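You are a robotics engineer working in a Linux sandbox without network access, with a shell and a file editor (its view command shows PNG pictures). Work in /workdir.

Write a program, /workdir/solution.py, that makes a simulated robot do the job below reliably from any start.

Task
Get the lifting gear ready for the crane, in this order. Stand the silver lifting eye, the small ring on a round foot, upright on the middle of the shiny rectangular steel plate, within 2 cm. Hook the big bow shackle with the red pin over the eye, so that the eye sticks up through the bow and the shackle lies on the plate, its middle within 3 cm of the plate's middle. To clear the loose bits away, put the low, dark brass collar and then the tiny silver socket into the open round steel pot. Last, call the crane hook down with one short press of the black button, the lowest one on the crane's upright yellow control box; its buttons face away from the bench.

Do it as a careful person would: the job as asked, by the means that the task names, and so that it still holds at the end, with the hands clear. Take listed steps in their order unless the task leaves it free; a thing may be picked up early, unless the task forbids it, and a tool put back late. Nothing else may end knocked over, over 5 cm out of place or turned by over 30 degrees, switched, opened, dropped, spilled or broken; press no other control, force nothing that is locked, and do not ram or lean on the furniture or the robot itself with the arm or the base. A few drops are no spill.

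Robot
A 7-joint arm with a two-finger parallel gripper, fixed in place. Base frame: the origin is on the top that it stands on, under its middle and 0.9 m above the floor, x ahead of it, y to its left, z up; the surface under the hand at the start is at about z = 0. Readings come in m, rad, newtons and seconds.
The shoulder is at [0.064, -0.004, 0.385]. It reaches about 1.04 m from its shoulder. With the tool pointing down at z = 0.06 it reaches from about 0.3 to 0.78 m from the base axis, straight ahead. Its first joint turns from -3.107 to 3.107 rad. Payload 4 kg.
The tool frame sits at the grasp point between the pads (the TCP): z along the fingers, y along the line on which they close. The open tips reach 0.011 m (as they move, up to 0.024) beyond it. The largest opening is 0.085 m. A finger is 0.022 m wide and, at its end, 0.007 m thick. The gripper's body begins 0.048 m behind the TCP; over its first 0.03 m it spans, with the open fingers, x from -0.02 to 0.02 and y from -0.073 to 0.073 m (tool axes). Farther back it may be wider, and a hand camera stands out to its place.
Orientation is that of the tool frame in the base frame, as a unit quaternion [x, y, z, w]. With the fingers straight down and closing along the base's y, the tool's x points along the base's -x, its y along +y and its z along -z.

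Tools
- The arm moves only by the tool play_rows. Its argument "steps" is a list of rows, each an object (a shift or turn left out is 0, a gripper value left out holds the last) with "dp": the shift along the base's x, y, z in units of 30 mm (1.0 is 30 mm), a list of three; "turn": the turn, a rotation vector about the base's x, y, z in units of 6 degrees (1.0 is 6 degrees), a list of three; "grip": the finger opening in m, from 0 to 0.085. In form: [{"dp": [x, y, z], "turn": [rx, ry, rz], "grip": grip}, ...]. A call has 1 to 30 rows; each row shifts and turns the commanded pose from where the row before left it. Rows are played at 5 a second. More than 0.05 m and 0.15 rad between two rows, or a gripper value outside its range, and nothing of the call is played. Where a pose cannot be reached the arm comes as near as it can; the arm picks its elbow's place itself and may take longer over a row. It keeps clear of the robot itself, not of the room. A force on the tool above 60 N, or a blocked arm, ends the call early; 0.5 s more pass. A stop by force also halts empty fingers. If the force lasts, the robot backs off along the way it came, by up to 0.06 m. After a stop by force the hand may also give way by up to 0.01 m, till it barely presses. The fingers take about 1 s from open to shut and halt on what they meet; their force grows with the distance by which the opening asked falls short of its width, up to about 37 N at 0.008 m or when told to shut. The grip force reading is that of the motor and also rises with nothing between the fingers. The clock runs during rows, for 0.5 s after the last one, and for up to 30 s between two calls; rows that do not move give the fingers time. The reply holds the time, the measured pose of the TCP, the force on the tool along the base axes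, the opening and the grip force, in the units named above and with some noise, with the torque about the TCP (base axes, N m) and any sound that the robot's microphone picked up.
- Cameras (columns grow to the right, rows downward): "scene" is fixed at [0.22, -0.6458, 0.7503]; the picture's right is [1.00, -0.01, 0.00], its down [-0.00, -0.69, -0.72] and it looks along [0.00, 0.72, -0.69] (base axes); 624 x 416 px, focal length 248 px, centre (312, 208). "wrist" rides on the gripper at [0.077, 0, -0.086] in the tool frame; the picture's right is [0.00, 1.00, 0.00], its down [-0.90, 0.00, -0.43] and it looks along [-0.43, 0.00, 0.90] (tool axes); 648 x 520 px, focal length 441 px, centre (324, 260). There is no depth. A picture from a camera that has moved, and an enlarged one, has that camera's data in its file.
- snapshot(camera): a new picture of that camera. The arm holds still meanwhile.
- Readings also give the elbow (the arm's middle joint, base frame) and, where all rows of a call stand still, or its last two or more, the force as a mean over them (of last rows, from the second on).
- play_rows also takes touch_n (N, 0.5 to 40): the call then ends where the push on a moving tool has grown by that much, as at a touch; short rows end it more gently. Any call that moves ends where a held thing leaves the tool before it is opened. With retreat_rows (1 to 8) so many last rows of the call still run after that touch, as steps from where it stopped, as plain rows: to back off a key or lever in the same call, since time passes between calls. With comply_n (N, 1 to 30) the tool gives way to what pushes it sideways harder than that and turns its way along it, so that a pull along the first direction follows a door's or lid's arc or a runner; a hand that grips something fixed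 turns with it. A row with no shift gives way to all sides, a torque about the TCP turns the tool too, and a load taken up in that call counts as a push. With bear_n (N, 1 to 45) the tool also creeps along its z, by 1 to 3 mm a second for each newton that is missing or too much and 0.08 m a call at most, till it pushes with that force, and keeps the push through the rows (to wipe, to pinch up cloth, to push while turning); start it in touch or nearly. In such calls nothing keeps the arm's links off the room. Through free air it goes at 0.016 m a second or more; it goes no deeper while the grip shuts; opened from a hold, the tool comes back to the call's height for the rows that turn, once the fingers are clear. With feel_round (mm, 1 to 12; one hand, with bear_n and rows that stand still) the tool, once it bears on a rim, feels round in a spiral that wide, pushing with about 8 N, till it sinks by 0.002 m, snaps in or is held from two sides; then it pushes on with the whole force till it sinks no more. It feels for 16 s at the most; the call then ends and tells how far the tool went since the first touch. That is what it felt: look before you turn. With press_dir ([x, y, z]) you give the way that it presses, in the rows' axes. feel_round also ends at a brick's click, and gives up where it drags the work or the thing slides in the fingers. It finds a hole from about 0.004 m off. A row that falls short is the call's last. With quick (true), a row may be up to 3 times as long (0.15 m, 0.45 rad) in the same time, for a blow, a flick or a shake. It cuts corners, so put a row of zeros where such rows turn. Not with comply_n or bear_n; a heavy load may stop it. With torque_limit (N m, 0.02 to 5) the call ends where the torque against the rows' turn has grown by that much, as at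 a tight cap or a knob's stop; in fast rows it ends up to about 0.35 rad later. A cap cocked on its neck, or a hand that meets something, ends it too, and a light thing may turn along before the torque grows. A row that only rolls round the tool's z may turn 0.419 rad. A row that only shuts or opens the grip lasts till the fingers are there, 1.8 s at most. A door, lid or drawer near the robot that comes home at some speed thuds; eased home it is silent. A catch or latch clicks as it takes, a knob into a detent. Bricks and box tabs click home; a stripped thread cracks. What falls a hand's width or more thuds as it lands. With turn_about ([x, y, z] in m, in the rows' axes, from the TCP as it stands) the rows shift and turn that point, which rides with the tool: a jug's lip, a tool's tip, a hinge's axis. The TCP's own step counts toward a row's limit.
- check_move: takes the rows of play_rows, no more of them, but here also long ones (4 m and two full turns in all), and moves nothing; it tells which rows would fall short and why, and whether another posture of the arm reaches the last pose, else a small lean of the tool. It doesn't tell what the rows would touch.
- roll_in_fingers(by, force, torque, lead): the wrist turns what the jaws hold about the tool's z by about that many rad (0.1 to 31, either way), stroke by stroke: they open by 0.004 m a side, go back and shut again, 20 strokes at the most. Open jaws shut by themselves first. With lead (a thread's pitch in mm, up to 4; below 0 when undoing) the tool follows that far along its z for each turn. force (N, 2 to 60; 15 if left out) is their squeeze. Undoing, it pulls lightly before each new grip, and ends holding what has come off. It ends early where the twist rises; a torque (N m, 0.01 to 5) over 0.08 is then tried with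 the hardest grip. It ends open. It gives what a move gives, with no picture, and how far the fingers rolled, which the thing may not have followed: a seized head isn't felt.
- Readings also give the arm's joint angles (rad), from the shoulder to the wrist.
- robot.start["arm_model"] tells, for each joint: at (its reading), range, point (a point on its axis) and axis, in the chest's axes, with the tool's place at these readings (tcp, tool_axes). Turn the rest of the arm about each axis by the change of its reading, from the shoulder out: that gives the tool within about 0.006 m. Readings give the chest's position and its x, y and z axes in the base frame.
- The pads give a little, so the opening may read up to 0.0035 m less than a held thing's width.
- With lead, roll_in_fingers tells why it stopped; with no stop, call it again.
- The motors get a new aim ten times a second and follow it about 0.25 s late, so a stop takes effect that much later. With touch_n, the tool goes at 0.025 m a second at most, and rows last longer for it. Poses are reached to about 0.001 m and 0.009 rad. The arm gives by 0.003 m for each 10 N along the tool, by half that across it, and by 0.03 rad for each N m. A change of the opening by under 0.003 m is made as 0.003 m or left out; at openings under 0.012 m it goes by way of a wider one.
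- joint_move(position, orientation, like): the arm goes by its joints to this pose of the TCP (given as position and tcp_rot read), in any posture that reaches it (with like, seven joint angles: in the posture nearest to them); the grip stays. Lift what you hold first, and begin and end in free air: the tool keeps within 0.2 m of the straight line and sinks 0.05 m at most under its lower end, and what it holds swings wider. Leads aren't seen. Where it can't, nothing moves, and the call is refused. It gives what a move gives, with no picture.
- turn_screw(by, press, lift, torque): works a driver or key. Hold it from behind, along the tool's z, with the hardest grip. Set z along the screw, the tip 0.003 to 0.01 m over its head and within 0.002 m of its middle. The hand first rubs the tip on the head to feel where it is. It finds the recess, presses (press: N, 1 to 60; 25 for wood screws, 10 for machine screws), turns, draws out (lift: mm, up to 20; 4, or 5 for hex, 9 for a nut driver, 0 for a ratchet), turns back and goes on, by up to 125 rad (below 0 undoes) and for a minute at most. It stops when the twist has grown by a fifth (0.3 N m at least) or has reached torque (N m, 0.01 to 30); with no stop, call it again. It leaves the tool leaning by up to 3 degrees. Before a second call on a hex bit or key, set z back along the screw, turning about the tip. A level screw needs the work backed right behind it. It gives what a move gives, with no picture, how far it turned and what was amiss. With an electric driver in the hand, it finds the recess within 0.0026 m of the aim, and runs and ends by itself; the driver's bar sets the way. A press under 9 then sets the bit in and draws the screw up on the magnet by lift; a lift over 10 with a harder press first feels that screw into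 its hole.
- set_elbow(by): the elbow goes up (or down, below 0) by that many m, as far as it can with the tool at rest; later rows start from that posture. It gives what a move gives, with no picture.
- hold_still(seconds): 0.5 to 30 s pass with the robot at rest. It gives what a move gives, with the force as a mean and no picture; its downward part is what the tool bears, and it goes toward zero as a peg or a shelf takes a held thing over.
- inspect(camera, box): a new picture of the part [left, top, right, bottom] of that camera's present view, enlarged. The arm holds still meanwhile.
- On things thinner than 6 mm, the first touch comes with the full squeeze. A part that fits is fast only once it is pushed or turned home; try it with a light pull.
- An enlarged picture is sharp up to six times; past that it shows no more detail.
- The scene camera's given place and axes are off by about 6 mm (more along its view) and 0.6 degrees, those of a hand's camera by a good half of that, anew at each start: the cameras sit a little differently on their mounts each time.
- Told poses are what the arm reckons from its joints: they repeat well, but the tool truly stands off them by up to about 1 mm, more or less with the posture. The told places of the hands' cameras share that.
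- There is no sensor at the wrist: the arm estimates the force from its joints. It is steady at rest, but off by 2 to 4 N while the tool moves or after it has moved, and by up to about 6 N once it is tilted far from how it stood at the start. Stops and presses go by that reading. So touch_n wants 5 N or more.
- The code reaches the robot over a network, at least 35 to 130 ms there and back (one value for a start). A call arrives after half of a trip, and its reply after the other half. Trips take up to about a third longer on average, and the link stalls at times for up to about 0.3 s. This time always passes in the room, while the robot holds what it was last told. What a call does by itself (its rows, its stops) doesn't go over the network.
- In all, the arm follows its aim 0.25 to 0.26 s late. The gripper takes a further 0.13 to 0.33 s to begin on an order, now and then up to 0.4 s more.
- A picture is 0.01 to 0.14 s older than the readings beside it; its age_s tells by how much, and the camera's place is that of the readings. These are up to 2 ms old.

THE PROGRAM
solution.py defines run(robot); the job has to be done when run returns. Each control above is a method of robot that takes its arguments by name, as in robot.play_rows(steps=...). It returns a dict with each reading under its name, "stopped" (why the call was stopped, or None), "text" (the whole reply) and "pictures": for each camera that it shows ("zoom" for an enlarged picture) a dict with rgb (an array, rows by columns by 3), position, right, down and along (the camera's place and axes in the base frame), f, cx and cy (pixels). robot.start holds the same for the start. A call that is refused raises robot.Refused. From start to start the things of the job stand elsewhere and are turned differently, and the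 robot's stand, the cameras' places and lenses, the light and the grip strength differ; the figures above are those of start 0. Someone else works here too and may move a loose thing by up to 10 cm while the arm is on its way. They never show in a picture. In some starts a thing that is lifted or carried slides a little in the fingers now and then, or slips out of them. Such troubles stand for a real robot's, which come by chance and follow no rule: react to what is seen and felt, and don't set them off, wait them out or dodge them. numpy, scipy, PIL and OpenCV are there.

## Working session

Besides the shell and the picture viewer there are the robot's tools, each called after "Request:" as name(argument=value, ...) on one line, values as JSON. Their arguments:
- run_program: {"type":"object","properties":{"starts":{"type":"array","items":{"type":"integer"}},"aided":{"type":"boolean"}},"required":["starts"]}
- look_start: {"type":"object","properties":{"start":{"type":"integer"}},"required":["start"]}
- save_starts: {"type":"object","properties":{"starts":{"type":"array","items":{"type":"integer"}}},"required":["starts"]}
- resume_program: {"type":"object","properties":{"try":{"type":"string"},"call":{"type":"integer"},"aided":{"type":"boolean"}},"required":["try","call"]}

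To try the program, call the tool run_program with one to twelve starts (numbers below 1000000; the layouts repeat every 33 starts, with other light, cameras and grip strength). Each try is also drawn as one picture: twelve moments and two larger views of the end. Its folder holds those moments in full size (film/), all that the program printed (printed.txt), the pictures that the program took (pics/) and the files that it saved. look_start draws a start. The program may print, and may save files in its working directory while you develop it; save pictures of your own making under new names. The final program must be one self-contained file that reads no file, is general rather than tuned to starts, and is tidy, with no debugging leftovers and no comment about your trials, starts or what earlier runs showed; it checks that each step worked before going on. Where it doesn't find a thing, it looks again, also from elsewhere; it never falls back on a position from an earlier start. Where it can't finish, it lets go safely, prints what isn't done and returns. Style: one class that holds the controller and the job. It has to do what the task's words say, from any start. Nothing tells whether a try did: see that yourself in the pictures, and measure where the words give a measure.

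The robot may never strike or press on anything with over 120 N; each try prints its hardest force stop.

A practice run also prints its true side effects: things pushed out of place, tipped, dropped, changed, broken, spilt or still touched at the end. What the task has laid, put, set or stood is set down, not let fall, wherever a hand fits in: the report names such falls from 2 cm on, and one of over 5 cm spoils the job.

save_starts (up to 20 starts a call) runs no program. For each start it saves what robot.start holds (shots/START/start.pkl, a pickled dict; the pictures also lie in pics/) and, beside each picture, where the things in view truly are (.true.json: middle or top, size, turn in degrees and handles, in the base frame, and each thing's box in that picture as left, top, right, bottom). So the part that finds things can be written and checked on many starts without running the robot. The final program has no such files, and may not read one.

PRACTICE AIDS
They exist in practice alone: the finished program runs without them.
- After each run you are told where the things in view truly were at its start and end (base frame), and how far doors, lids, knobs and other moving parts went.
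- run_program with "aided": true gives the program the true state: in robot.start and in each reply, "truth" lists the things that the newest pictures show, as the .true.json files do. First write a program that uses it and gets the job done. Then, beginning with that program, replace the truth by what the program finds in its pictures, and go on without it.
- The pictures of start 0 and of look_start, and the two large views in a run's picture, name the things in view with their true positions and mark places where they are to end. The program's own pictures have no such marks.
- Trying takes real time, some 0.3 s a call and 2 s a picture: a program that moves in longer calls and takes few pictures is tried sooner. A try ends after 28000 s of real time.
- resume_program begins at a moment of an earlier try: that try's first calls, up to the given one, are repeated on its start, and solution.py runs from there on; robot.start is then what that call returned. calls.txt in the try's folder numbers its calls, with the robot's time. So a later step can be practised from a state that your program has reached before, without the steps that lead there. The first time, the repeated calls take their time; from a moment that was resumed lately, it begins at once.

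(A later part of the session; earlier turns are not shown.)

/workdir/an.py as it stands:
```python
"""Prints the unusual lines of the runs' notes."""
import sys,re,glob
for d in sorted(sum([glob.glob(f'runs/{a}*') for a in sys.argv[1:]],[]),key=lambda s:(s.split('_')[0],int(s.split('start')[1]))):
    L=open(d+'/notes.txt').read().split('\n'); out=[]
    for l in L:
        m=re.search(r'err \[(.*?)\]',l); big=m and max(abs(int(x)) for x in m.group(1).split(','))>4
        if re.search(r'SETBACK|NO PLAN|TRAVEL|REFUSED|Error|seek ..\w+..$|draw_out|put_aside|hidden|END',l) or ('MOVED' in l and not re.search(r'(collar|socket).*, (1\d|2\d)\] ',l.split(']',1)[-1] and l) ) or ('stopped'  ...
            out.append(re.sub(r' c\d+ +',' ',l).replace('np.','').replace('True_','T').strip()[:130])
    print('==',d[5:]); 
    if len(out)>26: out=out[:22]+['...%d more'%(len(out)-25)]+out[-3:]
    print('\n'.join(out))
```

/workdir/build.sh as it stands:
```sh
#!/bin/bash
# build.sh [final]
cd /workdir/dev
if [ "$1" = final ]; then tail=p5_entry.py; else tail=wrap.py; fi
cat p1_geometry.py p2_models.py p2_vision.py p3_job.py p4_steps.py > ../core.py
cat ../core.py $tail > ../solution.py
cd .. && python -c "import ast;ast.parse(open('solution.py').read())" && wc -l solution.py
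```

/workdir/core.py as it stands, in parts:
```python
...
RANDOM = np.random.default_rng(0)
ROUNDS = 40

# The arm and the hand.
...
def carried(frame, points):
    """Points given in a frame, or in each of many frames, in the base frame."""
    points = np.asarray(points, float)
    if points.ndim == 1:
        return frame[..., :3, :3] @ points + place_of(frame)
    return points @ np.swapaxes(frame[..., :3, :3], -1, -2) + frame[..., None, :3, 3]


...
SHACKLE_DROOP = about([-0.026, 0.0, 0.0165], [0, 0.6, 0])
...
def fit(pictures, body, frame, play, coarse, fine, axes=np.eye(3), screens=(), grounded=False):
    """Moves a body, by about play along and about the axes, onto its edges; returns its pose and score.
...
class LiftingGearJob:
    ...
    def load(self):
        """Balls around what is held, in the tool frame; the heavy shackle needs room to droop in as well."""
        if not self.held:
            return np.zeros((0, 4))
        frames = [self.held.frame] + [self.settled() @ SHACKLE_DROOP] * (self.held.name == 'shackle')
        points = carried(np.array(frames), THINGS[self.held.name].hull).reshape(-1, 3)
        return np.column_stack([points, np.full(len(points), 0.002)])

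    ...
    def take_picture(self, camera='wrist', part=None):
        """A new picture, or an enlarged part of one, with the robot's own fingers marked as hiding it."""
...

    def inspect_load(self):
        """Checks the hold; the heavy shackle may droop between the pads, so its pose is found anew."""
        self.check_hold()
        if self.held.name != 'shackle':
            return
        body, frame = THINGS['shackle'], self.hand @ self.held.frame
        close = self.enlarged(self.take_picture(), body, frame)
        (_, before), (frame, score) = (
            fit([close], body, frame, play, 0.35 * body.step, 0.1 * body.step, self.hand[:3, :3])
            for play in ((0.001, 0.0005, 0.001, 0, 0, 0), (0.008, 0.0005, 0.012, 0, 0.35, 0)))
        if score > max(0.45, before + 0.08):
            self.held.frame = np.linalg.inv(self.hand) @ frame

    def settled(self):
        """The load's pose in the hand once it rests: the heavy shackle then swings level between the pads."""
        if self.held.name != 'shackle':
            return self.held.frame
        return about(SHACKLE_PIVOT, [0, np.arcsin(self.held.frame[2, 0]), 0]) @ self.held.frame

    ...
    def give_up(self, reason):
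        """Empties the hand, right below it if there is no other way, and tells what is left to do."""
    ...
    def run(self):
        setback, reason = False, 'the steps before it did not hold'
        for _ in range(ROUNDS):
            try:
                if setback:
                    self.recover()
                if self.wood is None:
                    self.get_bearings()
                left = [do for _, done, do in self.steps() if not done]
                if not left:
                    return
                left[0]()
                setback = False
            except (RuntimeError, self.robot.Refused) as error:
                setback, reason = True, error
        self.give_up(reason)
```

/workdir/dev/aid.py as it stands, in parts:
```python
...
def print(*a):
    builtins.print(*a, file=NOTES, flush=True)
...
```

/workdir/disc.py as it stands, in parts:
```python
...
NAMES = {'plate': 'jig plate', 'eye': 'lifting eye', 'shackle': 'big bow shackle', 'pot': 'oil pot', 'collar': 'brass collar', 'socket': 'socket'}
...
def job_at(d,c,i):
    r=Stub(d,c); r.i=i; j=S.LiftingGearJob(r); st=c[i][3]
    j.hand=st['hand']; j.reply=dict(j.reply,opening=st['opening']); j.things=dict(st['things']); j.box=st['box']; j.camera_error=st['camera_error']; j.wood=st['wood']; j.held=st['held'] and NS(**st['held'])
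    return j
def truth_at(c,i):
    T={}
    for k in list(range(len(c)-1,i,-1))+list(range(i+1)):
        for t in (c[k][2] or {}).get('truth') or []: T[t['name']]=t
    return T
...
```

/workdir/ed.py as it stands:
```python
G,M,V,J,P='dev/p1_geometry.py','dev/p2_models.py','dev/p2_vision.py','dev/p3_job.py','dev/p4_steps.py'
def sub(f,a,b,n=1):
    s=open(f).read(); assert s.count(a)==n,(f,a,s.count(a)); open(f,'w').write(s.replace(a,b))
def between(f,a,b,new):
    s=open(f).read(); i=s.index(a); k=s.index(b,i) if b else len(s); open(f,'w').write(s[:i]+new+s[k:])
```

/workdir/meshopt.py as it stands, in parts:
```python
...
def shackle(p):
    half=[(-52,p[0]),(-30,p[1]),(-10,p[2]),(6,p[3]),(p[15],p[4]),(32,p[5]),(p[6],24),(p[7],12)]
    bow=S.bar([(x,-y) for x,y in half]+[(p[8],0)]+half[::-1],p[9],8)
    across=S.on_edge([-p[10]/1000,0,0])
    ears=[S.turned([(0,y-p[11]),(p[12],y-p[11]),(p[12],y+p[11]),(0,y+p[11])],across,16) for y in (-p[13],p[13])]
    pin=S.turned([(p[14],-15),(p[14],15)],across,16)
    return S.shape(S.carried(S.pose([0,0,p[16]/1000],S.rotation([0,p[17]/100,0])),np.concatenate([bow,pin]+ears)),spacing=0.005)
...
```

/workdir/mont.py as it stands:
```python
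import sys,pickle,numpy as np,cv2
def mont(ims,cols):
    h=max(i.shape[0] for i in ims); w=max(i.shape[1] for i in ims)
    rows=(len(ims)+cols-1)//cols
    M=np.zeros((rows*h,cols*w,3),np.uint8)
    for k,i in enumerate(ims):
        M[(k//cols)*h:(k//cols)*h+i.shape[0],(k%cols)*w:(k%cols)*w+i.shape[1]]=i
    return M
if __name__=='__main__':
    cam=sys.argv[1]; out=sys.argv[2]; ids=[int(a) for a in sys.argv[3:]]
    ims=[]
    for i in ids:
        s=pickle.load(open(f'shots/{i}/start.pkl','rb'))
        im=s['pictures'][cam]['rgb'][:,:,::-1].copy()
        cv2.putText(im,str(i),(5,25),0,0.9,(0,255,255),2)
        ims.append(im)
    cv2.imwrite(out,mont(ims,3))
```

```bash
cd /workdir; export OMP_NUM_THREADS=1 OPENBLAS_NUM_THREADS=1; python - <<'E'
from ed import *
sub(J if 'def inspect_load' in open(J).read() else P,'''        (_, before), (frame, score) = (
            fit([close], body, frame, play, 0.35 * body.step, 0.1 * body.step, self.hand[:3, :3])
            for play in ((0.001, 0.0005, 0.001, 0, 0, 0), (0.008, 0.0005, 0.012, 0, 0.35, 0)))
        if score > max(0.45, before + 0.08):
''','''
        def fitted(start, play):
            return fit([close], body, start, play, 0.35 * body.step, 0.1 * body.step, self.hand[:3, :3])

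        _, before = fitted(frame, (0.001, 0.0005, 0.001, 0, 0, 0))
        frame, score = max((fitted(self.hand @ start, (0.008, 0.0005, 0.012, 0, 0.3, 0))
                            for start in (self.held.frame, self.settled(), self.settled() @ SHACKLE_DROOP)),
                           key=lambda result: result[1])
        if score > max(0.45, before + 0.08):
''')
E
./build.sh; cat > reload.py <<'E'
"""Re-runs the logged looks at the held shackle."""
import sys,re; sys.path.insert(0,'/workdir')
from disc import *
from core import *
for d in sorted(sum([glob.glob(f'runs/{a}*') for a in sys.argv[1:]],[])):
    if not os.path.exists(d+'/log.pkl'): continue
    d,c=load(d); last=None; li=-99
    for l in open(d+'/notes.txt'):
        m=re.match(r' *(\d+) .*load shackle (\S+) .* err (\[.*\]).*tilt (\d+)/(\d+)',l)
        if ' grasp shackle' in l: last=None
        if not m: continue
        i=int(m[1]); j=job_at(d,c,i); p=j.take_picture(part=[1] if c[i][0]=='inspect' else None); j.enlarged=lambda *a:p; j.take_picture=lambda *a:p; j.check_hold=lambda:None
        if last is not None: j.held.frame=last
        j.inspect_load(); last=j.held.frame; f=j.hand@last; T=truth_at(c,i)[NAMES['shackle']]
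        e=np.round(1000*(carried(f,[0,0,0.014])-T['centre'])).astype(int).tolist(); t=int(np.degrees(np.arccos(min(1,f[2,2]))))
        if int(m[5])>10 or t>8 or max(map(abs,e))>3: print(d[5:],i,'old',m[3],m[4],'new',e,t,'true',m[5],flush=True)
E
python reload.py 020 021 022
```

```text
1629 solution.py
020_start105 85 old [0, 1, 1] 10 new [0, 0, 1] 8 true 13
020_start105 89 old [-1, 1, 0] 20 new [-1, 1, 0] 19 true 23
020_start116 67 old [0, -2, 1] 30 new [0, 2, -3] 17 true 36
020_start116 69 old [-1, 1, 0] 29 new [1, 0, 0] 29 true 36
020_start116 73 old [1, 0, 1] 12 new [0, 0, 1] 14 true 19
020_start121 94 old [-1, 1, 1] 30 new [-1, 1, 1] 32 true 36
020_start121 98 old [-1, 1, 1] 17 new [-1, 1, 1] 17 true 21
020_start122 61 old [1, -1, 1] 14 new [1, -1, 1] 14 true 18
020_start122 65 old [1, -1, 1] 14 new [1, -1, 1] 14 true 19
020_start125 68 old [4, 4, -4] 19 new [0, 1, 0] 28 true 39
020_start125 70 old [-1, 1, 0] 31 new [-1, 1, 0] 32 true 36
020_start125 74 old [-1, 0, 1] 18 new [-1, 0, 1] 18 true 21
021_start139 67 old [0, 0, 0] 30 new [0, 0, 0] 32 true 36
021_start139 93 old [0, 1, 0] 30 new [0, 0, 0] 26 true 36
021_start139 95 old [1, 2, 3] 30 new [1, 2, 3] 25 true 34
021_start139 99 old [0, 0, 0] 27 new [1, 3, 3] 26 true 31
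021_start142 64 old [2, 1, -1] 25 new [0, -1, 1] 27 true 36
021_start142 66 old [2, 0, -1] 22 new [0, -1, 2] 24 true 34
021_start142 70 old [0, -1, 1] 24 new [2, 0, 0] 25 true 26
021_start151 83 old [0, 0, 1] 30 new [0, 1, 1] 31 true 37
021_start151 86 old [-1, -1, 1] 29 new [-1, -1, 1] 30 true 35
021_start151 90 old [-2, 1, 1] 24 new [-2, 1, 1] 22 true 28
022_start1998 63 old [0, 6, -5] 14 new [-1, 1, 1] 26 true 36
022_start1998 65 old [1, -1, -2] 20 new [-1, 0, 1] 25 true 35
022_start1998 69 old [-1, 1, 1] 22 new [-1, 1, 1] 21 true 25
022_start2000 69 old [-1, 5, -8] 0 new [-1, 1, -1] 28 true 29
022_start2000 71 old [-4, 0, -7] 8 new [0, -1, -1] 36 true 38
022_start2000 75 old [-2, 0, -1] 22 new [-1, 0, 0] 26 true 29
022_start2001 66 old [0, 0, 0] 30 new [0, 0, 0] 26 true 36
022_start2001 68 old [0, 1, -1] 30 new [0, 0, -1] 25 true 36
022_start2001 72 old [-1, 1, 0] 17 new [-1, 1, 0] 17 true 22
022_start2006 74 old [2, 2, -5] 20 new [-1, 0, -1] 28 true 38
022_start2006 76 old [0, 0, 0] 30 new [0, 0, 0] 31 true 36
022_start2006 80 old [-1, 0, 1] 17 new [-1, 0, 1] 17 true 21
```

```bash
cd /workdir; python - <<'E'
from ed import *
sub(P,'''        setback, reason = False, 'the steps before it did not hold'
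        for _ in range(ROUNDS):
''','''        """Does the first step that is not done, over and over, till all are or one setback keeps coming back."""
        setback, reasons = False, ['the steps before it did not hold']
        for _ in range(ROUNDS):
''')
sub(P,'''                setback, reason = True, error
        self.give_up(reason)
''','''                setback = True
                reasons.append(str(error))
                if reasons.count(reasons[-1]) > PATIENCE:
                    break
        self.give_up(reasons[-1])
''')
sub(G,'ROUNDS = 40\n','ROUNDS, PATIENCE = 40, 6\n')
E
./build.sh
```

```text
1633 solution.py
```

Request:
run_program(starts=[2013,2014,2015,2016,2017,2018,2020,2021,2022,2027,2032,2045], aided=true)

```text
start 2013: the program ran to its end; ended at 261 s after 180 calls; force stops 0; side effects: none; picture: runs/023_start2013/film.png
truly, at the start (base frame, m): lifting eye middle [0.4, 0.403, 0.031], turned 78.0 degrees; jig plate middle [0.386, 0.151, 0.01], turned -49.0 degrees; big bow shackle middle [0.164, 0.246, 0.014], turned -45.0 degrees; brass collar middle [0.492, 0.349, 0.01], turned 125.0 degrees; oil pot middle [0.58, 0.512, 0.04], turned 130.0 degrees; socket middle [0.57, 0.114, 0.014], turned 60.0 degrees; crane hoist down button middle [0.743, 0.116, 0.16], slid to -0.0 (shut 0.0, open 0.005); micrometer middle [0.333, 0.443, 0.008], turned 42.0 degrees; wire brush middle [-0.035, 0.46, 0.02], turned 45.0 degrees; hand file middle [0.0, 0.283, 0.011], turned 42.0 degrees; paste tin middle [0.205, 0.672, 0.035], turned 42.0 degrees
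truly, at the end (base frame, m): lifting eye middle [0.386, 0.151, 0.051], turned 130.0 degrees; jig plate middle [0.386, 0.151, 0.01], turned -49.0 degrees; big bow shackle middle [0.378, 0.161, 0.035], turned -49.0 degrees; oil pot middle [0.58, 0.512, 0.04], turned 130.0 degrees; crane hoist down button middle [0.743, 0.116, 0.16], slid to -0.0 (shut 0.0, open 0.005); crane hoist up button middle [0.743, 0.116, 0.23], slid to -0.0 (shut 0.0, open 0.005); crane emergency stop middle [0.762, 0.098, 0.31], slid to 0.0 (shut 0.0, open 0.012)
truly, parts that move: crane hoist down button slides from 0 (shut) to 5 (open) mm: -0 at the start, -0 to -0 on the way, -0 at the end; crane hoist up button slides from 0 (shut) to 5 (open) mm: -0 at the start, -0 to -0 on the way, -0 at the end; crane emergency stop slides from 0 (shut) to 12 (open) mm: 0 at the start, 0 to 0 on the way, 0 at the end; dot marker stylus slides from 0 (shut) to 58 (open) mm: 0 at the start, 0 to 0 on the way, 0 at the end; dot marker power switch turns from 0 (shut) to 90 (open) degrees: 0 at the start, 0 to 0 on the way, 0 at the end; dot marker mark button slides from 0 (shut) to 5 (open) mm: -0 at the start, -0 to -0 on the way, -0 at the end; main bench gauge drawer slides from 0 (shut) to 400 (open) mm: 0 at the start, 0 to 0 on the way, 0 at the end

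start 2014: the program ran to its end; ended at 302 s after 210 calls; force stops 0; side effects: none; picture: runs/023_start2014/film.png
truly, at the start (base frame, m): lifting eye middle [0.386, 0.181, 0.031], turned 43.0 degrees; jig plate middle [0.184, -0.271, 0.01], turned -85.0 degrees; big bow shackle middle [0.443, -0.176, 0.014], turned -90.0 degrees; brass collar middle [0.722, -0.105, 0.01], turned 72.0 degrees; oil pot middle [0.767, -0.245, 0.04], turned 38.0 degrees; socket middle [0.396, -0.353, 0.014], turned 69.0 degrees; crane hoist down button middle [0.558, -0.494, 0.16], slid to -0.0 (shut 0.0, open 0.005); crane hoist up button middle [0.558, -0.494, 0.23], slid to -0.0 (shut 0.0, open 0.005); crane emergency stop middle [0.558, -0.52, 0.31], slid to 0.0 (shut 0.0, open 0.012)
truly, at the end (base frame, m): lifting eye middle [0.183, -0.271, 0.051], turned -85.0 degrees; jig plate middle [0.184, -0.271, 0.01], turned -85.0 degrees; big bow shackle middle [0.182, -0.26, 0.034], turned -87.0 degrees; oil pot middle [0.768, -0.246, 0.04], turned 38.0 degrees; crane hoist down button middle [0.558, -0.494, 0.16], slid to -0.0 (shut 0.0, open 0.005); crane hoist up button middle [0.558, -0.494, 0.23], slid to -0.0 (shut 0.0, open 0.005); crane emergency stop middle [0.558, -0.52, 0.31], slid to 0.0 (shut 0.0, open 0.012)
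truly, parts that move: crane hoist down button slides from 0 (shut) to 5 (open) mm: -0 at the start, -0 to -0 on the way, -0 at the end; crane hoist up button slides from 0 (shut) to 5 (open) mm: -0 at the start, -0 to -0 on the way, -0 at the end; crane emergency stop slides from 0 (shut) to 12 (open) mm: 0 at the start, 0 to 0 on the way, 0 at the end; dot marker mark button slides from 0 (shut) to 5 (open) mm: -0 at the start, -0 to -0 on the way, -0 at the end; dot marker stylus slides from 0 (shut) to 58 (open) mm: 0 at the start, 0 to 0 on the way, 0 at the end; dot marker power switch turns from 0 (shut) to 90 (open) degrees: 0 at the start, 0 to 0 on the way, 0 at the end; main bench gauge drawer slides from 0 (shut) to 400 (open) mm: 0 at the start, 0 to 0 on the way, 0 at the end; main bench drill drawer slides from 0 (shut) to 400 (open) mm: 0 at the start, 0 to 0 on the way, 0 at the end

start 2015: the program ran to its end; ended at 232 s after 160 calls; force stops 0; side effects: none; picture: runs/023_start2015/film.png
truly, at the start (base frame, m): lifting eye middle [0.512, -0.058, 0.031], turned 36.0 degrees; jig plate middle [0.42, -0.291, 0.01], turned 0.0 degrees; big bow shackle middle [0.375, -0.122, 0.014], turned -90.0 degrees; brass collar middle [0.601, 0.013, 0.01], turned 74.0 degrees; oil pot middle [0.786, -0.109, 0.04], turned -69.0 degrees; socket middle [0.747, -0.208, 0.014], turned 117.0 degrees; crane hoist down button middle [0.558, -0.444, 0.16], slid to -0.0 (shut 0.0, open 0.005); crane emergency stop middle [0.558, -0.47, 0.31], slid to 0.0 (shut 0.0, open 0.012); crane hoist up button middle [0.558, -0.444, 0.23], slid to -0.0 (shut 0.0, open 0.005)
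truly, at the end (base frame, m): lifting eye middle [0.422, -0.292, 0.051], turned 1.0 degrees; jig plate middle [0.42, -0.291, 0.01], turned 0.0 degrees; big bow shackle middle [0.434, -0.292, 0.034], turned -179.0 degrees; oil pot middle [0.786, -0.108, 0.04], turned -69.0 degrees; crane hoist down button middle [0.558, -0.444, 0.16], slid to -0.0 (shut 0.0, open 0.005); crane hoist up button middle [0.558, -0.444, 0.23], slid to -0.0 (shut 0.0, open 0.005); crane emergency stop middle [0.558, -0.47, 0.31], slid to 0.0 (shut 0.0, open 0.012)
truly, parts that move: crane hoist down button slides from 0 (shut) to 5 (open) mm: -0 at the start, -0 to -0 on the way, -0 at the end; crane emergency stop slides from 0 (shut) to 12 (open) mm: 0 at the start, 0 to 0 on the way, 0 at the end; crane hoist up button slides from 0 (shut) to 5 (open) mm: -0 at the start, -0 to -0 on the way, -0 at the end; dot marker mark button slides from 0 (shut) to 5 (open) mm: -0 at the start, -0 to -0 on the way, -0 at the end; dot marker stylus slides from 0 (shut) to 58 (open) mm: 0 at the start, 0 to 0 on the way, 0 at the end; dot marker power switch turns from 0 (shut) to 90 (open) degrees: 0 at the start, 0 to 0 on the way, 0 at the end; main bench gauge drawer slides from 0 (shut) to 400 (open) mm: 0 at the start, 0 to 0 on the way, 0 at the end

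start 2016: the program ran to its end; ended at 238 s after 156 calls; force stops 0; side effects: none; picture: runs/023_start2016/film.png
truly, at the start (base frame, m): lifting eye middle [0.56, -0.05, 0.031], turned -109.0 degrees; jig plate middle [0.309, -0.257, 0.01], turned 1.0 degrees; big bow shackle middle [0.402, -0.077, 0.014], turned -90.0 degrees; brass collar middle [0.659, 0.042, 0.01], turned 79.0 degrees; oil pot middle [0.859, -0.08, 0.04], turned -146.0 degrees; socket middle [0.66, -0.34, 0.014], turned -62.0 degrees; crane hoist down button middle [0.558, -0.494, 0.16], slid to -0.0 (shut 0.0, open 0.005); micrometer middle [0.498, 0.061, 0.008], turned -3.0 degrees
truly, at the end (base frame, m): lifting eye middle [0.31, -0.257, 0.051], turned 179.0 degrees; jig plate middle [0.309, -0.257, 0.01], turned 1.0 degrees; big bow shackle middle [0.299, -0.257, 0.034], turned 0.0 degrees; oil pot middle [0.857, -0.08, 0.04], turned -146.0 degrees; crane hoist down button middle [0.558, -0.494, 0.16], slid to -0.0 (shut 0.0, open 0.005); crane hoist up button middle [0.558, -0.494, 0.23], slid to -0.0 (shut 0.0, open 0.005); crane emergency stop middle [0.558, -0.52, 0.31], slid to 0.0 (shut 0.0, open 0.012)
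truly, parts that move: crane hoist down button slides from 0 (shut) to 5 (open) mm: -0 at the start, -0 to -0 on the way, -0 at the end; dot marker mark button slides from 0 (shut) to 5 (open) mm: -0 at the start, -0 to -0 on the way, -0 at the end; dot marker stylus slides from 0 (shut) to 58 (open) mm: 0 at the start, 0 to 0 on the way, 0 at the end; crane emergency stop slides from 0 (shut) to 12 (open) mm: 0 at the start, 0 to 0 on the way, 0 at the end; crane hoist up button slides from 0 (shut) to 5 (open) mm: -0 at the start, -0 to -0 on the way, -0 at the end; dot marker power switch turns from 0 (shut) to 90 (open) degrees: 0 at the start, 0 to 0 on the way, 0 at the end; demagnetiser power switch turns from 0 (shut) to 90 (open) degrees: 90 at the start, 90 to 90 on the way, 90 at the end

start 2017: the program ran to its end; ended at 283 s after 168 calls; force stops 0; side effects: none; picture: runs/023_start2017/film.png
truly, at the start (base frame, m): lifting eye middle [0.416, 0.26, 0.031], turned 72.0 degrees; jig plate middle [0.295, -0.008, 0.01], turned 129.0 degrees; big bow shackle middle [0.196, 0.189, 0.014], turned -45.0 degrees; brass collar middle [0.604, 0.549, 0.01], turned 71.0 degrees; oil pot middle [0.76, 0.496, 0.04], turned -105.0 degrees; socket middle [0.612, 0.283, 0.014], turned 29.0 degrees; micrometer middle [0.291, 0.414, 0.008], turned 42.0 degrees; dot marker mark button middle [0.488, 0.566, 0.059], slid to -0.0 (shut 0.0, open 0.005); crane emergency stop middle [0.727, 0.062, 0.31], slid to 0.0 (shut 0.0, open 0.012)
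truly, at the end (base frame, m): lifting eye middle [0.298, -0.01, 0.051], turned 126.0 degrees; jig plate middle [0.295, -0.008, 0.01], turned 129.0 degrees; big bow shackle middle [0.306, -0.021, 0.034], turned 125.0 degrees; oil pot middle [0.766, 0.498, 0.04], turned -106.0 degrees; crane hoist down button middle [0.708, 0.081, 0.16], slid to -0.0 (shut 0.0, open 0.005); crane emergency stop middle [0.727, 0.062, 0.31], slid to 0.0 (shut 0.0, open 0.012)
truly, parts that move: dot marker mark button slides from 0 (shut) to 5 (open) mm: -0 at the start, -0 to -0 on the way, -0 at the end; crane emergency stop slides from 0 (shut) to 12 (open) mm: 0 at the start, 0 to 0 on the way, 0 at the end; crane hoist down button slides from 0 (shut) to 5 (open) mm: -0 at the start, -0 to -0 on the way, -0 at the end; crane hoist up button slides from 0 (shut) to 5 (open) mm: -0 at the start, -0 to -0 on the way, -0 at the end; dot marker power switch turns from 0 (shut) to 90 (open) degrees: 0 at the start, 0 to 0 on the way, 0 at the end; main bench gauge drawer slides from 0 (shut) to 400 (open) mm: 0 at the start, 0 to 0 on the way, 0 at the end

start 2018: the program ran to its end; ended at 258 s after 163 calls; force stops 0; side effects: none; picture: runs/023_start2018/film.png
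truly, at the start (base frame, m): lifting eye middle [0.543, 0.15, 0.031], turned 90.0 degrees; jig plate middle [0.333, -0.101, 0.01], turned 129.0 degrees; big bow shackle middle [0.271, 0.111, 0.014], turned -90.0 degrees; brass collar middle [0.607, 0.114, 0.01], turned 113.0 degrees; oil pot middle [0.872, -0.164, 0.04], turned 175.0 degrees; socket middle [0.566, 0.045, 0.014], turned -90.0 degrees; crane hoist down button middle [0.458, -0.294, 0.16], slid to -0.0 (shut 0.0, open 0.005); dot marker mark button middle [0.645, 0.205, 0.059], slid to -0.0 (shut 0.0, open 0.005); dot marker stylus middle [0.73, 0.27, 0.174], slid to 0.0 (shut 0.0, open 0.058); crane hoist up button middle [0.458, -0.294, 0.23], slid to -0.0 (shut 0.0, open 0.005); crane emergency stop middle [0.458, -0.32, 0.31], slid to 0.0 (shut 0.0, open 0.012); micrometer middle [0.511, 0.294, 0.008], turned -3.0 degrees; dot marker power switch middle [0.805, 0.22, 0.065], turned to 0.0 degrees (shut 0.0, open 90.0)
truly, at the end (base frame, m): lifting eye middle [0.338, -0.103, 0.051], turned 112.0 degrees; jig plate middle [0.333, -0.101, 0.01], turned 129.0 degrees; big bow shackle middle [0.334, -0.091, 0.035], turned -69.0 degrees; oil pot middle [0.878, -0.169, 0.04], turned 175.0 degrees; crane hoist down button middle [0.458, -0.294, 0.16], slid to -0.0 (shut 0.0, open 0.005); crane hoist up button middle [0.458, -0.294, 0.23], slid to -0.0 (shut 0.0, open 0.005); crane emergency stop middle [0.458, -0.32, 0.31], slid to 0.0 (shut 0.0, open 0.012)
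truly, parts that move: crane hoist down button slides from 0 (shut) to 5 (open) mm: -0 at the start, -0 to -0 on the way, -0 at the end; dot marker mark button slides from 0 (shut) to 5 (open) mm: -0 at the start, -0 to -0 on the way, -0 at the end; dot marker stylus slides from 0 (shut) to 58 (open) mm: 0 at the start, 0 to 0 on the way, 0 at the end; crane hoist up button slides from 0 (shut) to 5 (open) mm: -0 at the start, -0 to -0 on the way, -0 at the end; crane emergency stop slides from 0 (shut) to 12 (open) mm: 0 at the start, 0 to 0 on the way, 0 at the end; dot marker power switch turns from 0 (shut) to 90 (open) degrees: 0 at the start, 0 to 0 on the way, 0 at the end; main bench gauge drawer slides from 0 (shut) to 400 (open) mm: 0 at the start, 0 to 0 on the way, 0 at the end

start 2020: the program ran to its end; ended at 219 s after 154 calls; force stops 0; side effects: none; picture: runs/023_start2020/film.png
truly, at the start (base frame, m): lifting eye middle [0.497, 0.497, 0.031], turned 135.0 degrees; jig plate middle [0.463, 0.062, 0.01], turned 58.0 degrees; big bow shackle middle [0.275, 0.186, 0.014], turned -45.0 degrees; brass collar middle [0.582, 0.457, 0.01], turned -11.0 degrees; oil pot middle [0.7, 0.416, 0.04], turned 64.0 degrees; socket middle [0.669, 0.542, 0.014], turned 84.0 degrees; crane hoist down button middle [0.743, 0.116, 0.16], slid to -0.0 (shut 0.0, open 0.005); micrometer middle [0.373, 0.576, 0.008], turned 42.0 degrees; dot marker mark button middle [0.523, 0.601, 0.059], slid to -0.0 (shut 0.0, open 0.005); dot marker stylus middle [0.537, 0.707, 0.174], slid to 0.0 (shut 0.0, open 0.058)
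truly, at the end (base frame, m): lifting eye middle [0.465, 0.062, 0.051], turned 58.0 degrees; jig plate middle [0.463, 0.062, 0.01], turned 58.0 degrees; big bow shackle middle [0.459, 0.053, 0.035], turned 58.0 degrees; oil pot middle [0.702, 0.418, 0.04], turned 63.0 degrees; crane hoist down button middle [0.743, 0.116, 0.16], slid to -0.0 (shut 0.0, open 0.005); crane hoist up button middle [0.743, 0.116, 0.23], slid to -0.0 (shut 0.0, open 0.005)
truly, parts that move: crane hoist down button slides from 0 (shut) to 5 (open) mm: -0 at the start, -0 to -0 on the way, -0 at the end; dot marker mark button slides from 0 (shut) to 5 (open) mm: -0 at the start, -0 to -0 on the way, -0 at the end; dot marker stylus slides from 0 (shut) to 58 (open) mm: 0 at the start, 0 to 0 on the way, 0 at the end; crane hoist up button slides from 0 (shut) to 5 (open) mm: -0 at the start, -0 to -0 on the way, -0 at the end; crane emergency stop slides from 0 (shut) to 12 (open) mm: 0 at the start, 0 to 0 on the way, 0 at the end; dot marker power switch turns from 0 (shut) to 90 (open) degrees: 0 at the start, 0 to 0 on the way, 0 at the end; main bench gauge drawer slides from 0 (shut) to 400 (open) mm: 0 at the start, 0 to 0 on the way, 0 at the end; main bench drill drawer slides from 0 (shut) to 400 (open) mm: 0 at the start, 0 to 0 on the way, 0 at the end

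start 2021: the program ran to its end; ended at 1945 s after 660 calls; force stops 0; side effects: lifting eye tipped; lifting eye was dropped, not set down; picture: runs/023_start2021/film.png
truly, at the start (base frame, m): lifting eye middle [0.486, -0.027, 0.031], turned -46.0 degrees; jig plate middle [0.326, -0.274, 0.01], turned -173.0 degrees; big bow shackle middle [0.315, 0.025, 0.014], turned -90.0 degrees; brass collar middle [0.517, 0.07, 0.01], turned -26.0 degrees; oil pot middle [0.891, -0.219, 0.04], turned 81.0 degrees; socket middle [0.473, -0.266, 0.014], turned -164.0 degrees; crane hoist down button middle [0.558, -0.444, 0.16], slid to -0.0 (shut 0.0, open 0.005); micrometer middle [0.466, 0.144, 0.008], turned -3.0 degrees; dot marker stylus middle [0.83, 0.12, 0.174], slid to 0.0 (shut 0.0, open 0.058); dot marker mark button middle [0.745, 0.055, 0.059], slid to -0.0 (shut 0.0, open 0.005); paste tin middle [0.57, 0.33, 0.035], turned -3.0 degrees; dot marker power switch middle [0.905, 0.07, 0.065], turned to 0.0 degrees (shut 0.0, open 90.0)
truly, at the end (base frame, m): lifting eye middle [0.468, -0.289, 0.025], turned 107.0 degrees; jig plate middle [0.326, -0.274, 0.01], turned -172.0 degrees; big bow shackle middle [0.315, 0.025, 0.014], turned -90.0 degrees; brass collar middle [0.517, 0.07, 0.01], turned -26.0 degrees; oil pot middle [0.891, -0.219, 0.04], turned 81.0 degrees; socket middle [0.504, -0.268, 0.008], turned 66.0 degrees; crane hoist down button middle [0.558, -0.444, 0.16], slid to -0.0 (shut 0.0, open 0.005); sponge middle [-0.13, -0.18, 0.016]
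truly, parts that move: crane hoist down button slides from 0 (shut) to 5 (open) mm: -0 at the start, -0 to -0 on the way, -0 at the end; dot marker stylus slides from 0 (shut) to 58 (open) mm: 0 at the start, 0 to 0 on the way, 0 at the end; dot marker mark button slides from 0 (shut) to 5 (open) mm: -0 at the start, -0 to -0 on the way, -0 at the end; dot marker power switch turns from 0 (shut) to 90 (open) degrees: 0 at the start, 0 to 0 on the way, 0 at the end; crane emergency stop slides from 0 (shut) to 12 (open) mm: 0 at the start, 0 to 0 on the way, 0 at the end; crane hoist up button slides from 0 (shut) to 5 (open) mm: -0 at the start, -0 to -0 on the way, -0 at the end
Not done: stand the eye on the plate (the eye is not to be seen)
Not done: hook the shackle over the eye (the eye is not to be seen)
Not done: put the collar into the pot (the eye is not to be seen)
Not done: put the socket into the pot (the eye is not to be seen)
Not done: call the hook down (the eye is not to be seen)

start 2022: the program ran to its end; ended at 237 s after 158 calls; force stops 0; side effects: none; picture: runs/023_start2022/film.png
truly, at the start (base frame, m): lifting eye middle [0.519, -0.113, 0.031], turned -163.0 degrees; jig plate middle [0.19, -0.201, 0.01], turned 88.0 degrees; big bow shackle middle [0.372, -0.038, 0.014], turned -90.0 degrees; brass collar middle [0.596, 0.081, 0.01], turned 108.0 degrees; oil pot middle [0.693, -0.223, 0.04], turned -142.0 degrees; socket middle [0.815, -0.264, 0.014], turned 20.0 degrees; crane hoist down button middle [0.558, -0.494, 0.16], slid to -0.0 (shut 0.0, open 0.005); crane emergency stop middle [0.558, -0.52, 0.31], slid to 0.0 (shut 0.0, open 0.012); crane hoist up button middle [0.558, -0.494, 0.23],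 slid to -0.0 (shut 0.0, open 0.005)
truly, at the end (base frame, m): lifting eye middle [0.191, -0.201, 0.051], turned 87.0 degrees; jig plate middle [0.19, -0.201, 0.01], turned 88.0 degrees; big bow shackle middle [0.19, -0.213, 0.034], turned 87.0 degrees; brass collar middle [0.71, -0.225, 0.016], turned 48.0 degrees; oil pot middle [0.694, -0.221, 0.04], turned -143.0 degrees; crane hoist down button middle [0.558, -0.494, 0.16], slid to -0.0 (shut 0.0, open 0.005); crane hoist up button middle [0.558, -0.494, 0.23], slid to -0.0 (shut 0.0, open 0.005); crane emergency stop middle [0.558, -0.52, 0.31], slid to 0.0 (shut 0.0, open 0.012)
truly, parts that move: crane hoist down button slides from 0 (shut) to 5 (open) mm: -0 at the start, -0 to -0 on the way, -0 at the end; crane emergency stop slides from 0 (shut) to 12 (open) mm: 0 at the start, 0 to 0 on the way, 0 at the end; crane hoist up button slides from 0 (shut) to 5 (open) mm: -0 at the start, -0 to -0 on the way, -0 at the end; dot marker mark button slides from 0 (shut) to 5 (open) mm: -0 at the start, -0 to -0 on the way, -0 at the end; dot marker stylus slides from 0 (shut) to 58 (open) mm: 0 at the start, 0 to 0 on the way, 0 at the end; dot marker power switch turns from 0 (shut) to 90 (open) degrees: 0 at the start, 0 to 0 on the way, 0 at the end; main bench gauge drawer slides from 0 (shut) to 400 (open) mm: 0 at the start, 0 to 0 on the way, 0 at the end; main bench drill drawer slides from 0 (shut) to 400 (open) mm: 0 at the start, 0 to 0 on the way, 0 at the end

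start 2027: the program ran to its end; ended at 321 s after 198 calls; force stops 0; side effects: none; picture: runs/023_start2027/film.png
truly, at the start (base frame, m): lifting eye middle [0.284, 0.566, 0.031], turned 135.0 degrees; jig plate middle [0.37, 0.33, 0.01], turned 142.0 degrees; big bow shackle middle [0.058, 0.348, 0.014], turned -45.0 degrees; brass collar middle [0.557, 0.674, 0.01], turned -57.0 degrees; oil pot middle [0.701, 0.592, 0.04], turned -5.0 degrees; socket middle [0.491, 0.619, 0.014], turned -139.0 degrees; dot marker mark button middle [0.311, 0.672, 0.059], slid to -0.0 (shut 0.0, open 0.005)
truly, at the end (base frame, m): lifting eye middle [0.37, 0.329, 0.051], turned -42.0 degrees; jig plate middle [0.37, 0.33, 0.01], turned 142.0 degrees; big bow shackle middle [0.36, 0.339, 0.034], turned -41.0 degrees; brass collar middle [0.7, 0.607, 0.016], turned 143.0 degrees; oil pot middle [0.701, 0.591, 0.04], turned -5.0 degrees; socket middle [0.722, 0.585, 0.02], turned -142.0 degrees; crane hoist down button middle [0.531, 0.187, 0.16], slid to -0.0 (shut 0.0, open 0.005); crane hoist up button middle [0.531, 0.187, 0.23], slid to -0.0 (shut 0.0, open 0.005); crane emergency stop middle [0.55, 0.168, 0.31], slid to 0.0 (shut 0.0, open 0.012)
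truly, parts that move: dot marker mark button slides from 0 (shut) to 5 (open) mm: -0 at the start, -0 to -0 on the way, -0 at the end; crane hoist down button slides from 0 (shut) to 5 (open) mm: -0 at the start, -0 to -0 on the way, -0 at the end; crane emergency stop slides from 0 (shut) to 12 (open) mm: 0 at the start, 0 to 0 on the way, 0 at the end; crane hoist up button slides from 0 (shut) to 5 (open) mm: -0 at the start, -0 to -0 on the way, -0 at the end; dot marker power switch turns from 0 (shut) to 90 (open) degrees: 0 at the start, 0 to 0 on the way, 0 at the end

start 2032: the program ran to its end; ended at 269 s after 177 calls; force stops 0; side effects: none; picture: runs/023_start2032/film.png
truly, at the start (base frame, m): lifting eye middle [0.33, 0.299, 0.031], turned 80.0 degrees; jig plate middle [0.297, 0.008, 0.01], turned 108.0 degrees; big bow shackle middle [0.179, 0.261, 0.014], turned -45.0 degrees; brass collar middle [0.431, 0.53, 0.01], turned -65.0 degrees; oil pot middle [0.471, 0.151, 0.04], turned -125.0 degrees; socket middle [0.574, 0.434, 0.014], turned -17.0 degrees; crane emergency stop middle [0.762, 0.098, 0.31], slid to 0.0 (shut 0.0, open 0.012)
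truly, at the end (base frame, m): lifting eye middle [0.299, 0.01, 0.051], turned -73.0 degrees; jig plate middle [0.297, 0.008, 0.01], turned 108.0 degrees; big bow shackle middle [0.303, -0.001, 0.035], turned 108.0 degrees; oil pot middle [0.471, 0.151, 0.04], turned -125.0 degrees; crane hoist down button middle [0.743, 0.116, 0.16], slid to -0.0 (shut 0.0, open 0.005); crane hoist up button middle [0.743, 0.116, 0.23], slid to -0.0 (shut 0.0, open 0.005); crane emergency stop middle [0.762, 0.098, 0.31], slid to 0.0 (shut 0.0, open 0.012)
truly, parts that move: crane emergency stop slides from 0 (shut) to 12 (open) mm: 0 at the start, 0 to 0 on the way, 0 at the end; crane hoist down button slides from 0 (shut) to 5 (open) mm: -0 at the start, -0 to -0 on the way, -0 at the end; crane hoist up button slides from 0 (shut) to 5 (open) mm: -0 at the start, -0 to -0 on the way, -0 at the end; dot marker stylus slides from 0 (shut) to 58 (open) mm: 0 at the start, 0 to 0 on the way, 0 at the end; dot marker mark button slides from 0 (shut) to 5 (open) mm: -0 at the start, -0 to -0 on the way, -0 at the end; dot marker power switch turns from 0 (shut) to 90 (open) degrees: 0 at the start, 0 to 0 on the way, 0 at the end; main bench gauge drawer slides from 0 (shut) to 400 (open) mm: 0 at the start, 0 to 0 on the way, 0 at the end; main bench drill drawer slides from 0 (shut) to 400 (open) mm: 0 at the start, 0 to 0 on the way, 0 at the end

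start 2045: the program ran to its end; ended at 278 s after 174 calls; force stops 0; side effects: none; picture: runs/023_start2045/film.png
truly, at the start (base frame, m): lifting eye middle [0.067, 0.415, 0.031], turned -55.0 degrees; jig plate middle [0.295, 0.321, 0.01], turned -46.0 degrees; brass collar middle [0.075, 0.53, 0.01], turned 164.0 degrees; oil pot middle [0.232, 0.757, 0.04], turned 173.0 degrees; socket middle [0.387, 0.639, 0.014], turned -4.0 degrees; crane emergency stop middle [0.519, 0.558, 0.31], slid to 0.0 (shut 0.0, open 0.012)
truly, at the end (base frame, m): lifting eye middle [0.296, 0.321, 0.051], turned -45.0 degrees; jig plate middle [0.295, 0.321, 0.01], turned -46.0 degrees; big bow shackle middle [0.288, 0.33, 0.035], turned -46.0 degrees; oil pot middle [0.233, 0.758, 0.04], turned 173.0 degrees; crane hoist down button middle [0.493, 0.558, 0.16], slid to -0.0 (shut 0.0, open 0.005); crane hoist up button middle [0.493, 0.558, 0.23], slid to -0.0 (shut 0.0, open 0.005)
truly, parts that move: crane emergency stop slides from 0 (shut) to 12 (open) mm: 0 at the start, 0 to 0 on the way, 0 at the end; crane hoist down button slides from 0 (shut) to 5 (open) mm: -0 at the start, -0 to -0 on the way, -0 at the end; crane hoist up button slides from 0 (shut) to 5 (open) mm: -0 at the start, -0 to -0 on the way, -0 at the end; dot marker power switch turns from 0 (shut) to 90 (open) degrees: 0 at the start, 0 to 0 on the way, 0 at the end; dot marker mark button slides from 0 (shut) to 5 (open) mm: -0 at the start, -0 to -0 on the way, -0 at the end
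```

```bash
cd /workdir; python an.py 023 | cut -c1-130 | grep -v "box scene\|row 1[0-9]: the force" | head -120; awk '$1>=36 && $1<=66' runs/023_start2021/notes.txt | cut -c1-150
```

```text
== 023_start2013
33 t44 MOVED lifting eye [400, 403, 31] [353, 368, 31] 79.0 0
36 t46 confirm eye False 0.44   err [2, 3, 0] yaw 7 tilt 0/0
67 t88 NO PLAN plan_grasp
67 t88 draw_out_shackle
67 t88 plan draw_out_shackle [0.06, 0.05, 0.14]
75 t104 plan draw_out_shackle [0.06, 0.05, 0.14]
180 t261 END [T, T, T, T, True]
== 023_start2014
13 t22 confirm shackle False 0.62  leak 0.01 err [0, 3, 0] yaw 0 tilt 0/3
74 t118 stopped stopped in row 11: the held thing left the tool; t [0.1, -1.8, -1.1]
74 t122 SETBACK the shackle slipped out of the fingers
76 t124 seek ['shackle']
92 t145 SETBACK the fingers missed the shackle
105 t160 SETBACK the fingers missed the shackle
210 t302 END [T, T, T, T, True]
== 023_start2015
13 t24 confirm shackle False 0.58  leak 0.02 err [0, 2, 0] yaw 1 tilt 0/3
160 t232 END [T, T, T, T, True]
== 023_start2016
156 t238 END [T, T, T, T, True]
== 023_start2017
53 t88 NO PLAN plan_grasp
53 t88 draw_out_shackle
53 t88 plan draw_out_shackle [0.09, 0.08, 0.02]
61 t103 plan draw_out_shackle [0.09, 0.08, 0.02]
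149 t248 MOVED socket [770, 513, 46] [781, 519, 40] -158.0 1
155 t259 confirm socket True 0.16/0.68   err [3, 4, -20] yaw 0 tilt 0/0
168 t283 END [T, T, T, T, True]
== 023_start2018
37 t69 MOVED lifting eye [543, 150, 31] [530, 213, 31] 92.0 0
150 t234 confirm socket True 0.22/0.70   err [6, -7, -20] yaw 0 tilt 0/0
163 t258 END [T, T, T, T, True]
== 023_start2020
138 t196 confirm socket False 0.65  leak 0.00 err [-3, 2, 2] yaw 0 tilt 90/90
154 t219 END [T, T, T, T, True]
== 023_start2021
51 t81 stopped stopped in row 21: the held thing left the tool; t [0.8, -0.2, 0.4]
51 t86 SETBACK the eye slipped out of the fingers
55 t91 seek ['eye']
87 t183 confirm eye True 0.57/0.60/0.33/0.27/0.56/0.53  leak 0.07 err [10, 0, 6] yaw 0 tilt 0/90
90 t192 seek ['eye']
162 t390 SETBACK the eye is not to be seen
165 t400 seek ['eye']
233 t604 SETBACK the eye is not to be seen
236 t613 seek ['eye']
303 t835 SETBACK the eye is not to be seen
306 t847 seek ['eye']
381 t1068 SETBACK the eye is not to be seen
384 t1078 seek ['eye']
444 t1281 SETBACK the hand fell short
447 t1285 seek ['eye']
513 t1496 SETBACK the eye is not to be seen
516 t1506 seek ['eye']
589 t1724 SETBACK the eye is not to be seen
592 t1732 seek ['eye']
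659 t1941 SETBACK the eye is not to be seen
660 t1945 END [False, False, False_, False_, False]
== 023_start2022
158 t237 END [T, T, T, T, True]
== 023_start2027
49 t89 stopped stopped in row 4: the held thing left the tool; th [0.1, 0.4, 1.7]
49 t90 SETBACK the eye slipped out of the fingers
53 t94 seek ['eye']
93 t165 stopped stopped in row 7: the held thing left the tool; th [-1.8, 0.2, -1.0]
93 t167 SETBACK the shackle slipped out of the fingers
95 t170 seek ['shackle']
198 t321 END [T, T, T, T, True]
== 023_start2032
24 t35 confirm socket False 0.53  leak 0.04 err [-2, 0, 0] yaw 0 tilt 0/0
62 t102 NO PLAN plan_grasp
62 t102 draw_out_shackle
62 t102 plan draw_out_shackle [0.01, 0.02, -0.17]
70 t117 plan draw_out_shackle [0.01, 0.02, -0.17]
177 t269 END [T, T, T, T, True]
== 023_start2045
58 t91 NO PLAN plan_grasp
58 t91 draw_out_shackle
58 t91 plan draw_out_shackle [0.15, 0.16, 0.69]
66 t108 plan draw_out_shackle [0.15, 0.16, 0.69]
174 t278 END [T, T, T, T, True]
 36 t62 c13   confirm plate True 0.99/0.99   err [2, -3, 0] yaw 1 tilt 0/0
 36 t62 c13 look_at eye
 39 t66 c14   confirm eye True 0.82/0.82   err [3, -2, 0] yaw -0 tilt 0/0
 39 t66 c14 grasp eye
 40 t67 c15   plan plan_grasp [0.0, 0.0, 0.0, 1.4]
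 43 t71 c15   confirm eye True 0.79/0.79   err [2, -2, 0] yaw -0 tilt 0/0
 47 t74 c15   confirm eye True 0.84/0.84   err [1, -2, 0] yaw -0 tilt 0/0
 50 t81 c15   load eye  [-1, 0, 53] err [2, -1, 0] yaw 0 tilt 0/0 op 0.0128
 50 t81 c15 bring plate
 50 t81 c16   plan plan_setting [0.0, 0.0, 0.0, 1.0]
 51 t81 c16 MOVED socket [473, -266, 14] [502, -271, 11] 152.0 86
 51 t81 c16 stopped stopped in row 21: the held thing left the tool; t [0.8, -0.2, 0.4]
 51 t86 c16 SETBACK the eye slipped out of the fingers
 51 t86 c16 recover
 53 t89 c16 stand_eye
 53 t89 c16 look_at plate
 55 t91 c17   confirm plate True 0.96/0.96   err [0, -1, 0] yaw -0 tilt 0/0
 55 t91 c17 look_at eye
 55 t91 c17 seek ['eye']
 58 t93 c22   confirm eye False 0.21/0.23/0.20/0.16/0.18/0.20/0.27/0.22/0.20/0.19/0.15   err [-62, 42, 26] yaw -23 tilt 0/90
 59 t93 c23   confirm eye False 0.15/0.17/0.17/0.16/0.17/0.17   err [-91, 28, 10] yaw 39 tilt 104/90
 64 t107 c34   confirm eye False 0.20/0.22/0.22/0.19/0.21/0.20   err [-83, 31, 10] yaw 65 tilt 104/90
```

```bash
cd /workdir; awk '$1>=55 && $1<=175' runs/023_start2021/notes.txt | grep "confirm eye" | awk '{match($0,/err \[[^]]*\]/); e=substr($0,RSTART+5,RLENGTH-6); split(e,a,", "); if (a[1]^2+a[2]^2<900) print}' | cut -c1-150; python - <<'E'
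from disc import *
d,c=load('023_start2021')
print([ (i,c[i][0][:4]) for i in range(50,100) if c[i][0] in('snapshot',)])
print(truth_at(c,60)['lifting eye']); print(truth_at(c,60)['socket'])
E
python rl.py 023_start2021 57 87 89 90
```

```text
 87 t183 c83   confirm eye True 0.57/0.60/0.33/0.27/0.56/0.53  leak 0.07 err [10, 0, 6] yaw 0 tilt 0/90
 90 t192 c84   confirm eye False 0.24/0.43/0.41/0.30/0.38/0.35/0.47   err [13, -2, 6] yaw -0 tilt 0/90
[(55, 'snap'), (57, 'snap'), (61, 'snap'), (63, 'snap'), (66, 'snap'), (68, 'snap'), (71, 'snap'), (73, 'snap'), (76, 'snap'), (78, 'snap'), (82, 'snap'), (84, 'snap'), (86, 'snap'), (89, 'snap'), (92, 'snap'), (95, 'snap'), (97, 'snap'), (99, 'snap')]
{'name': 'lifting eye', 'centre': [0.468, -0.289, 0.025], 'size': [0.05, 0.039, 0.062], 'yaw': 107.0, 'tilt': 90, 'foot_top_z': [0.0, 0.05]}
{'name': 'socket', 'centre': [0.504, -0.268, 0.008], 'size': [0.019, 0.018, 0.028], 'yaw': 66.0, 'tilt': 90, 'foot_top_z': [-0.005, 0.022]}
```

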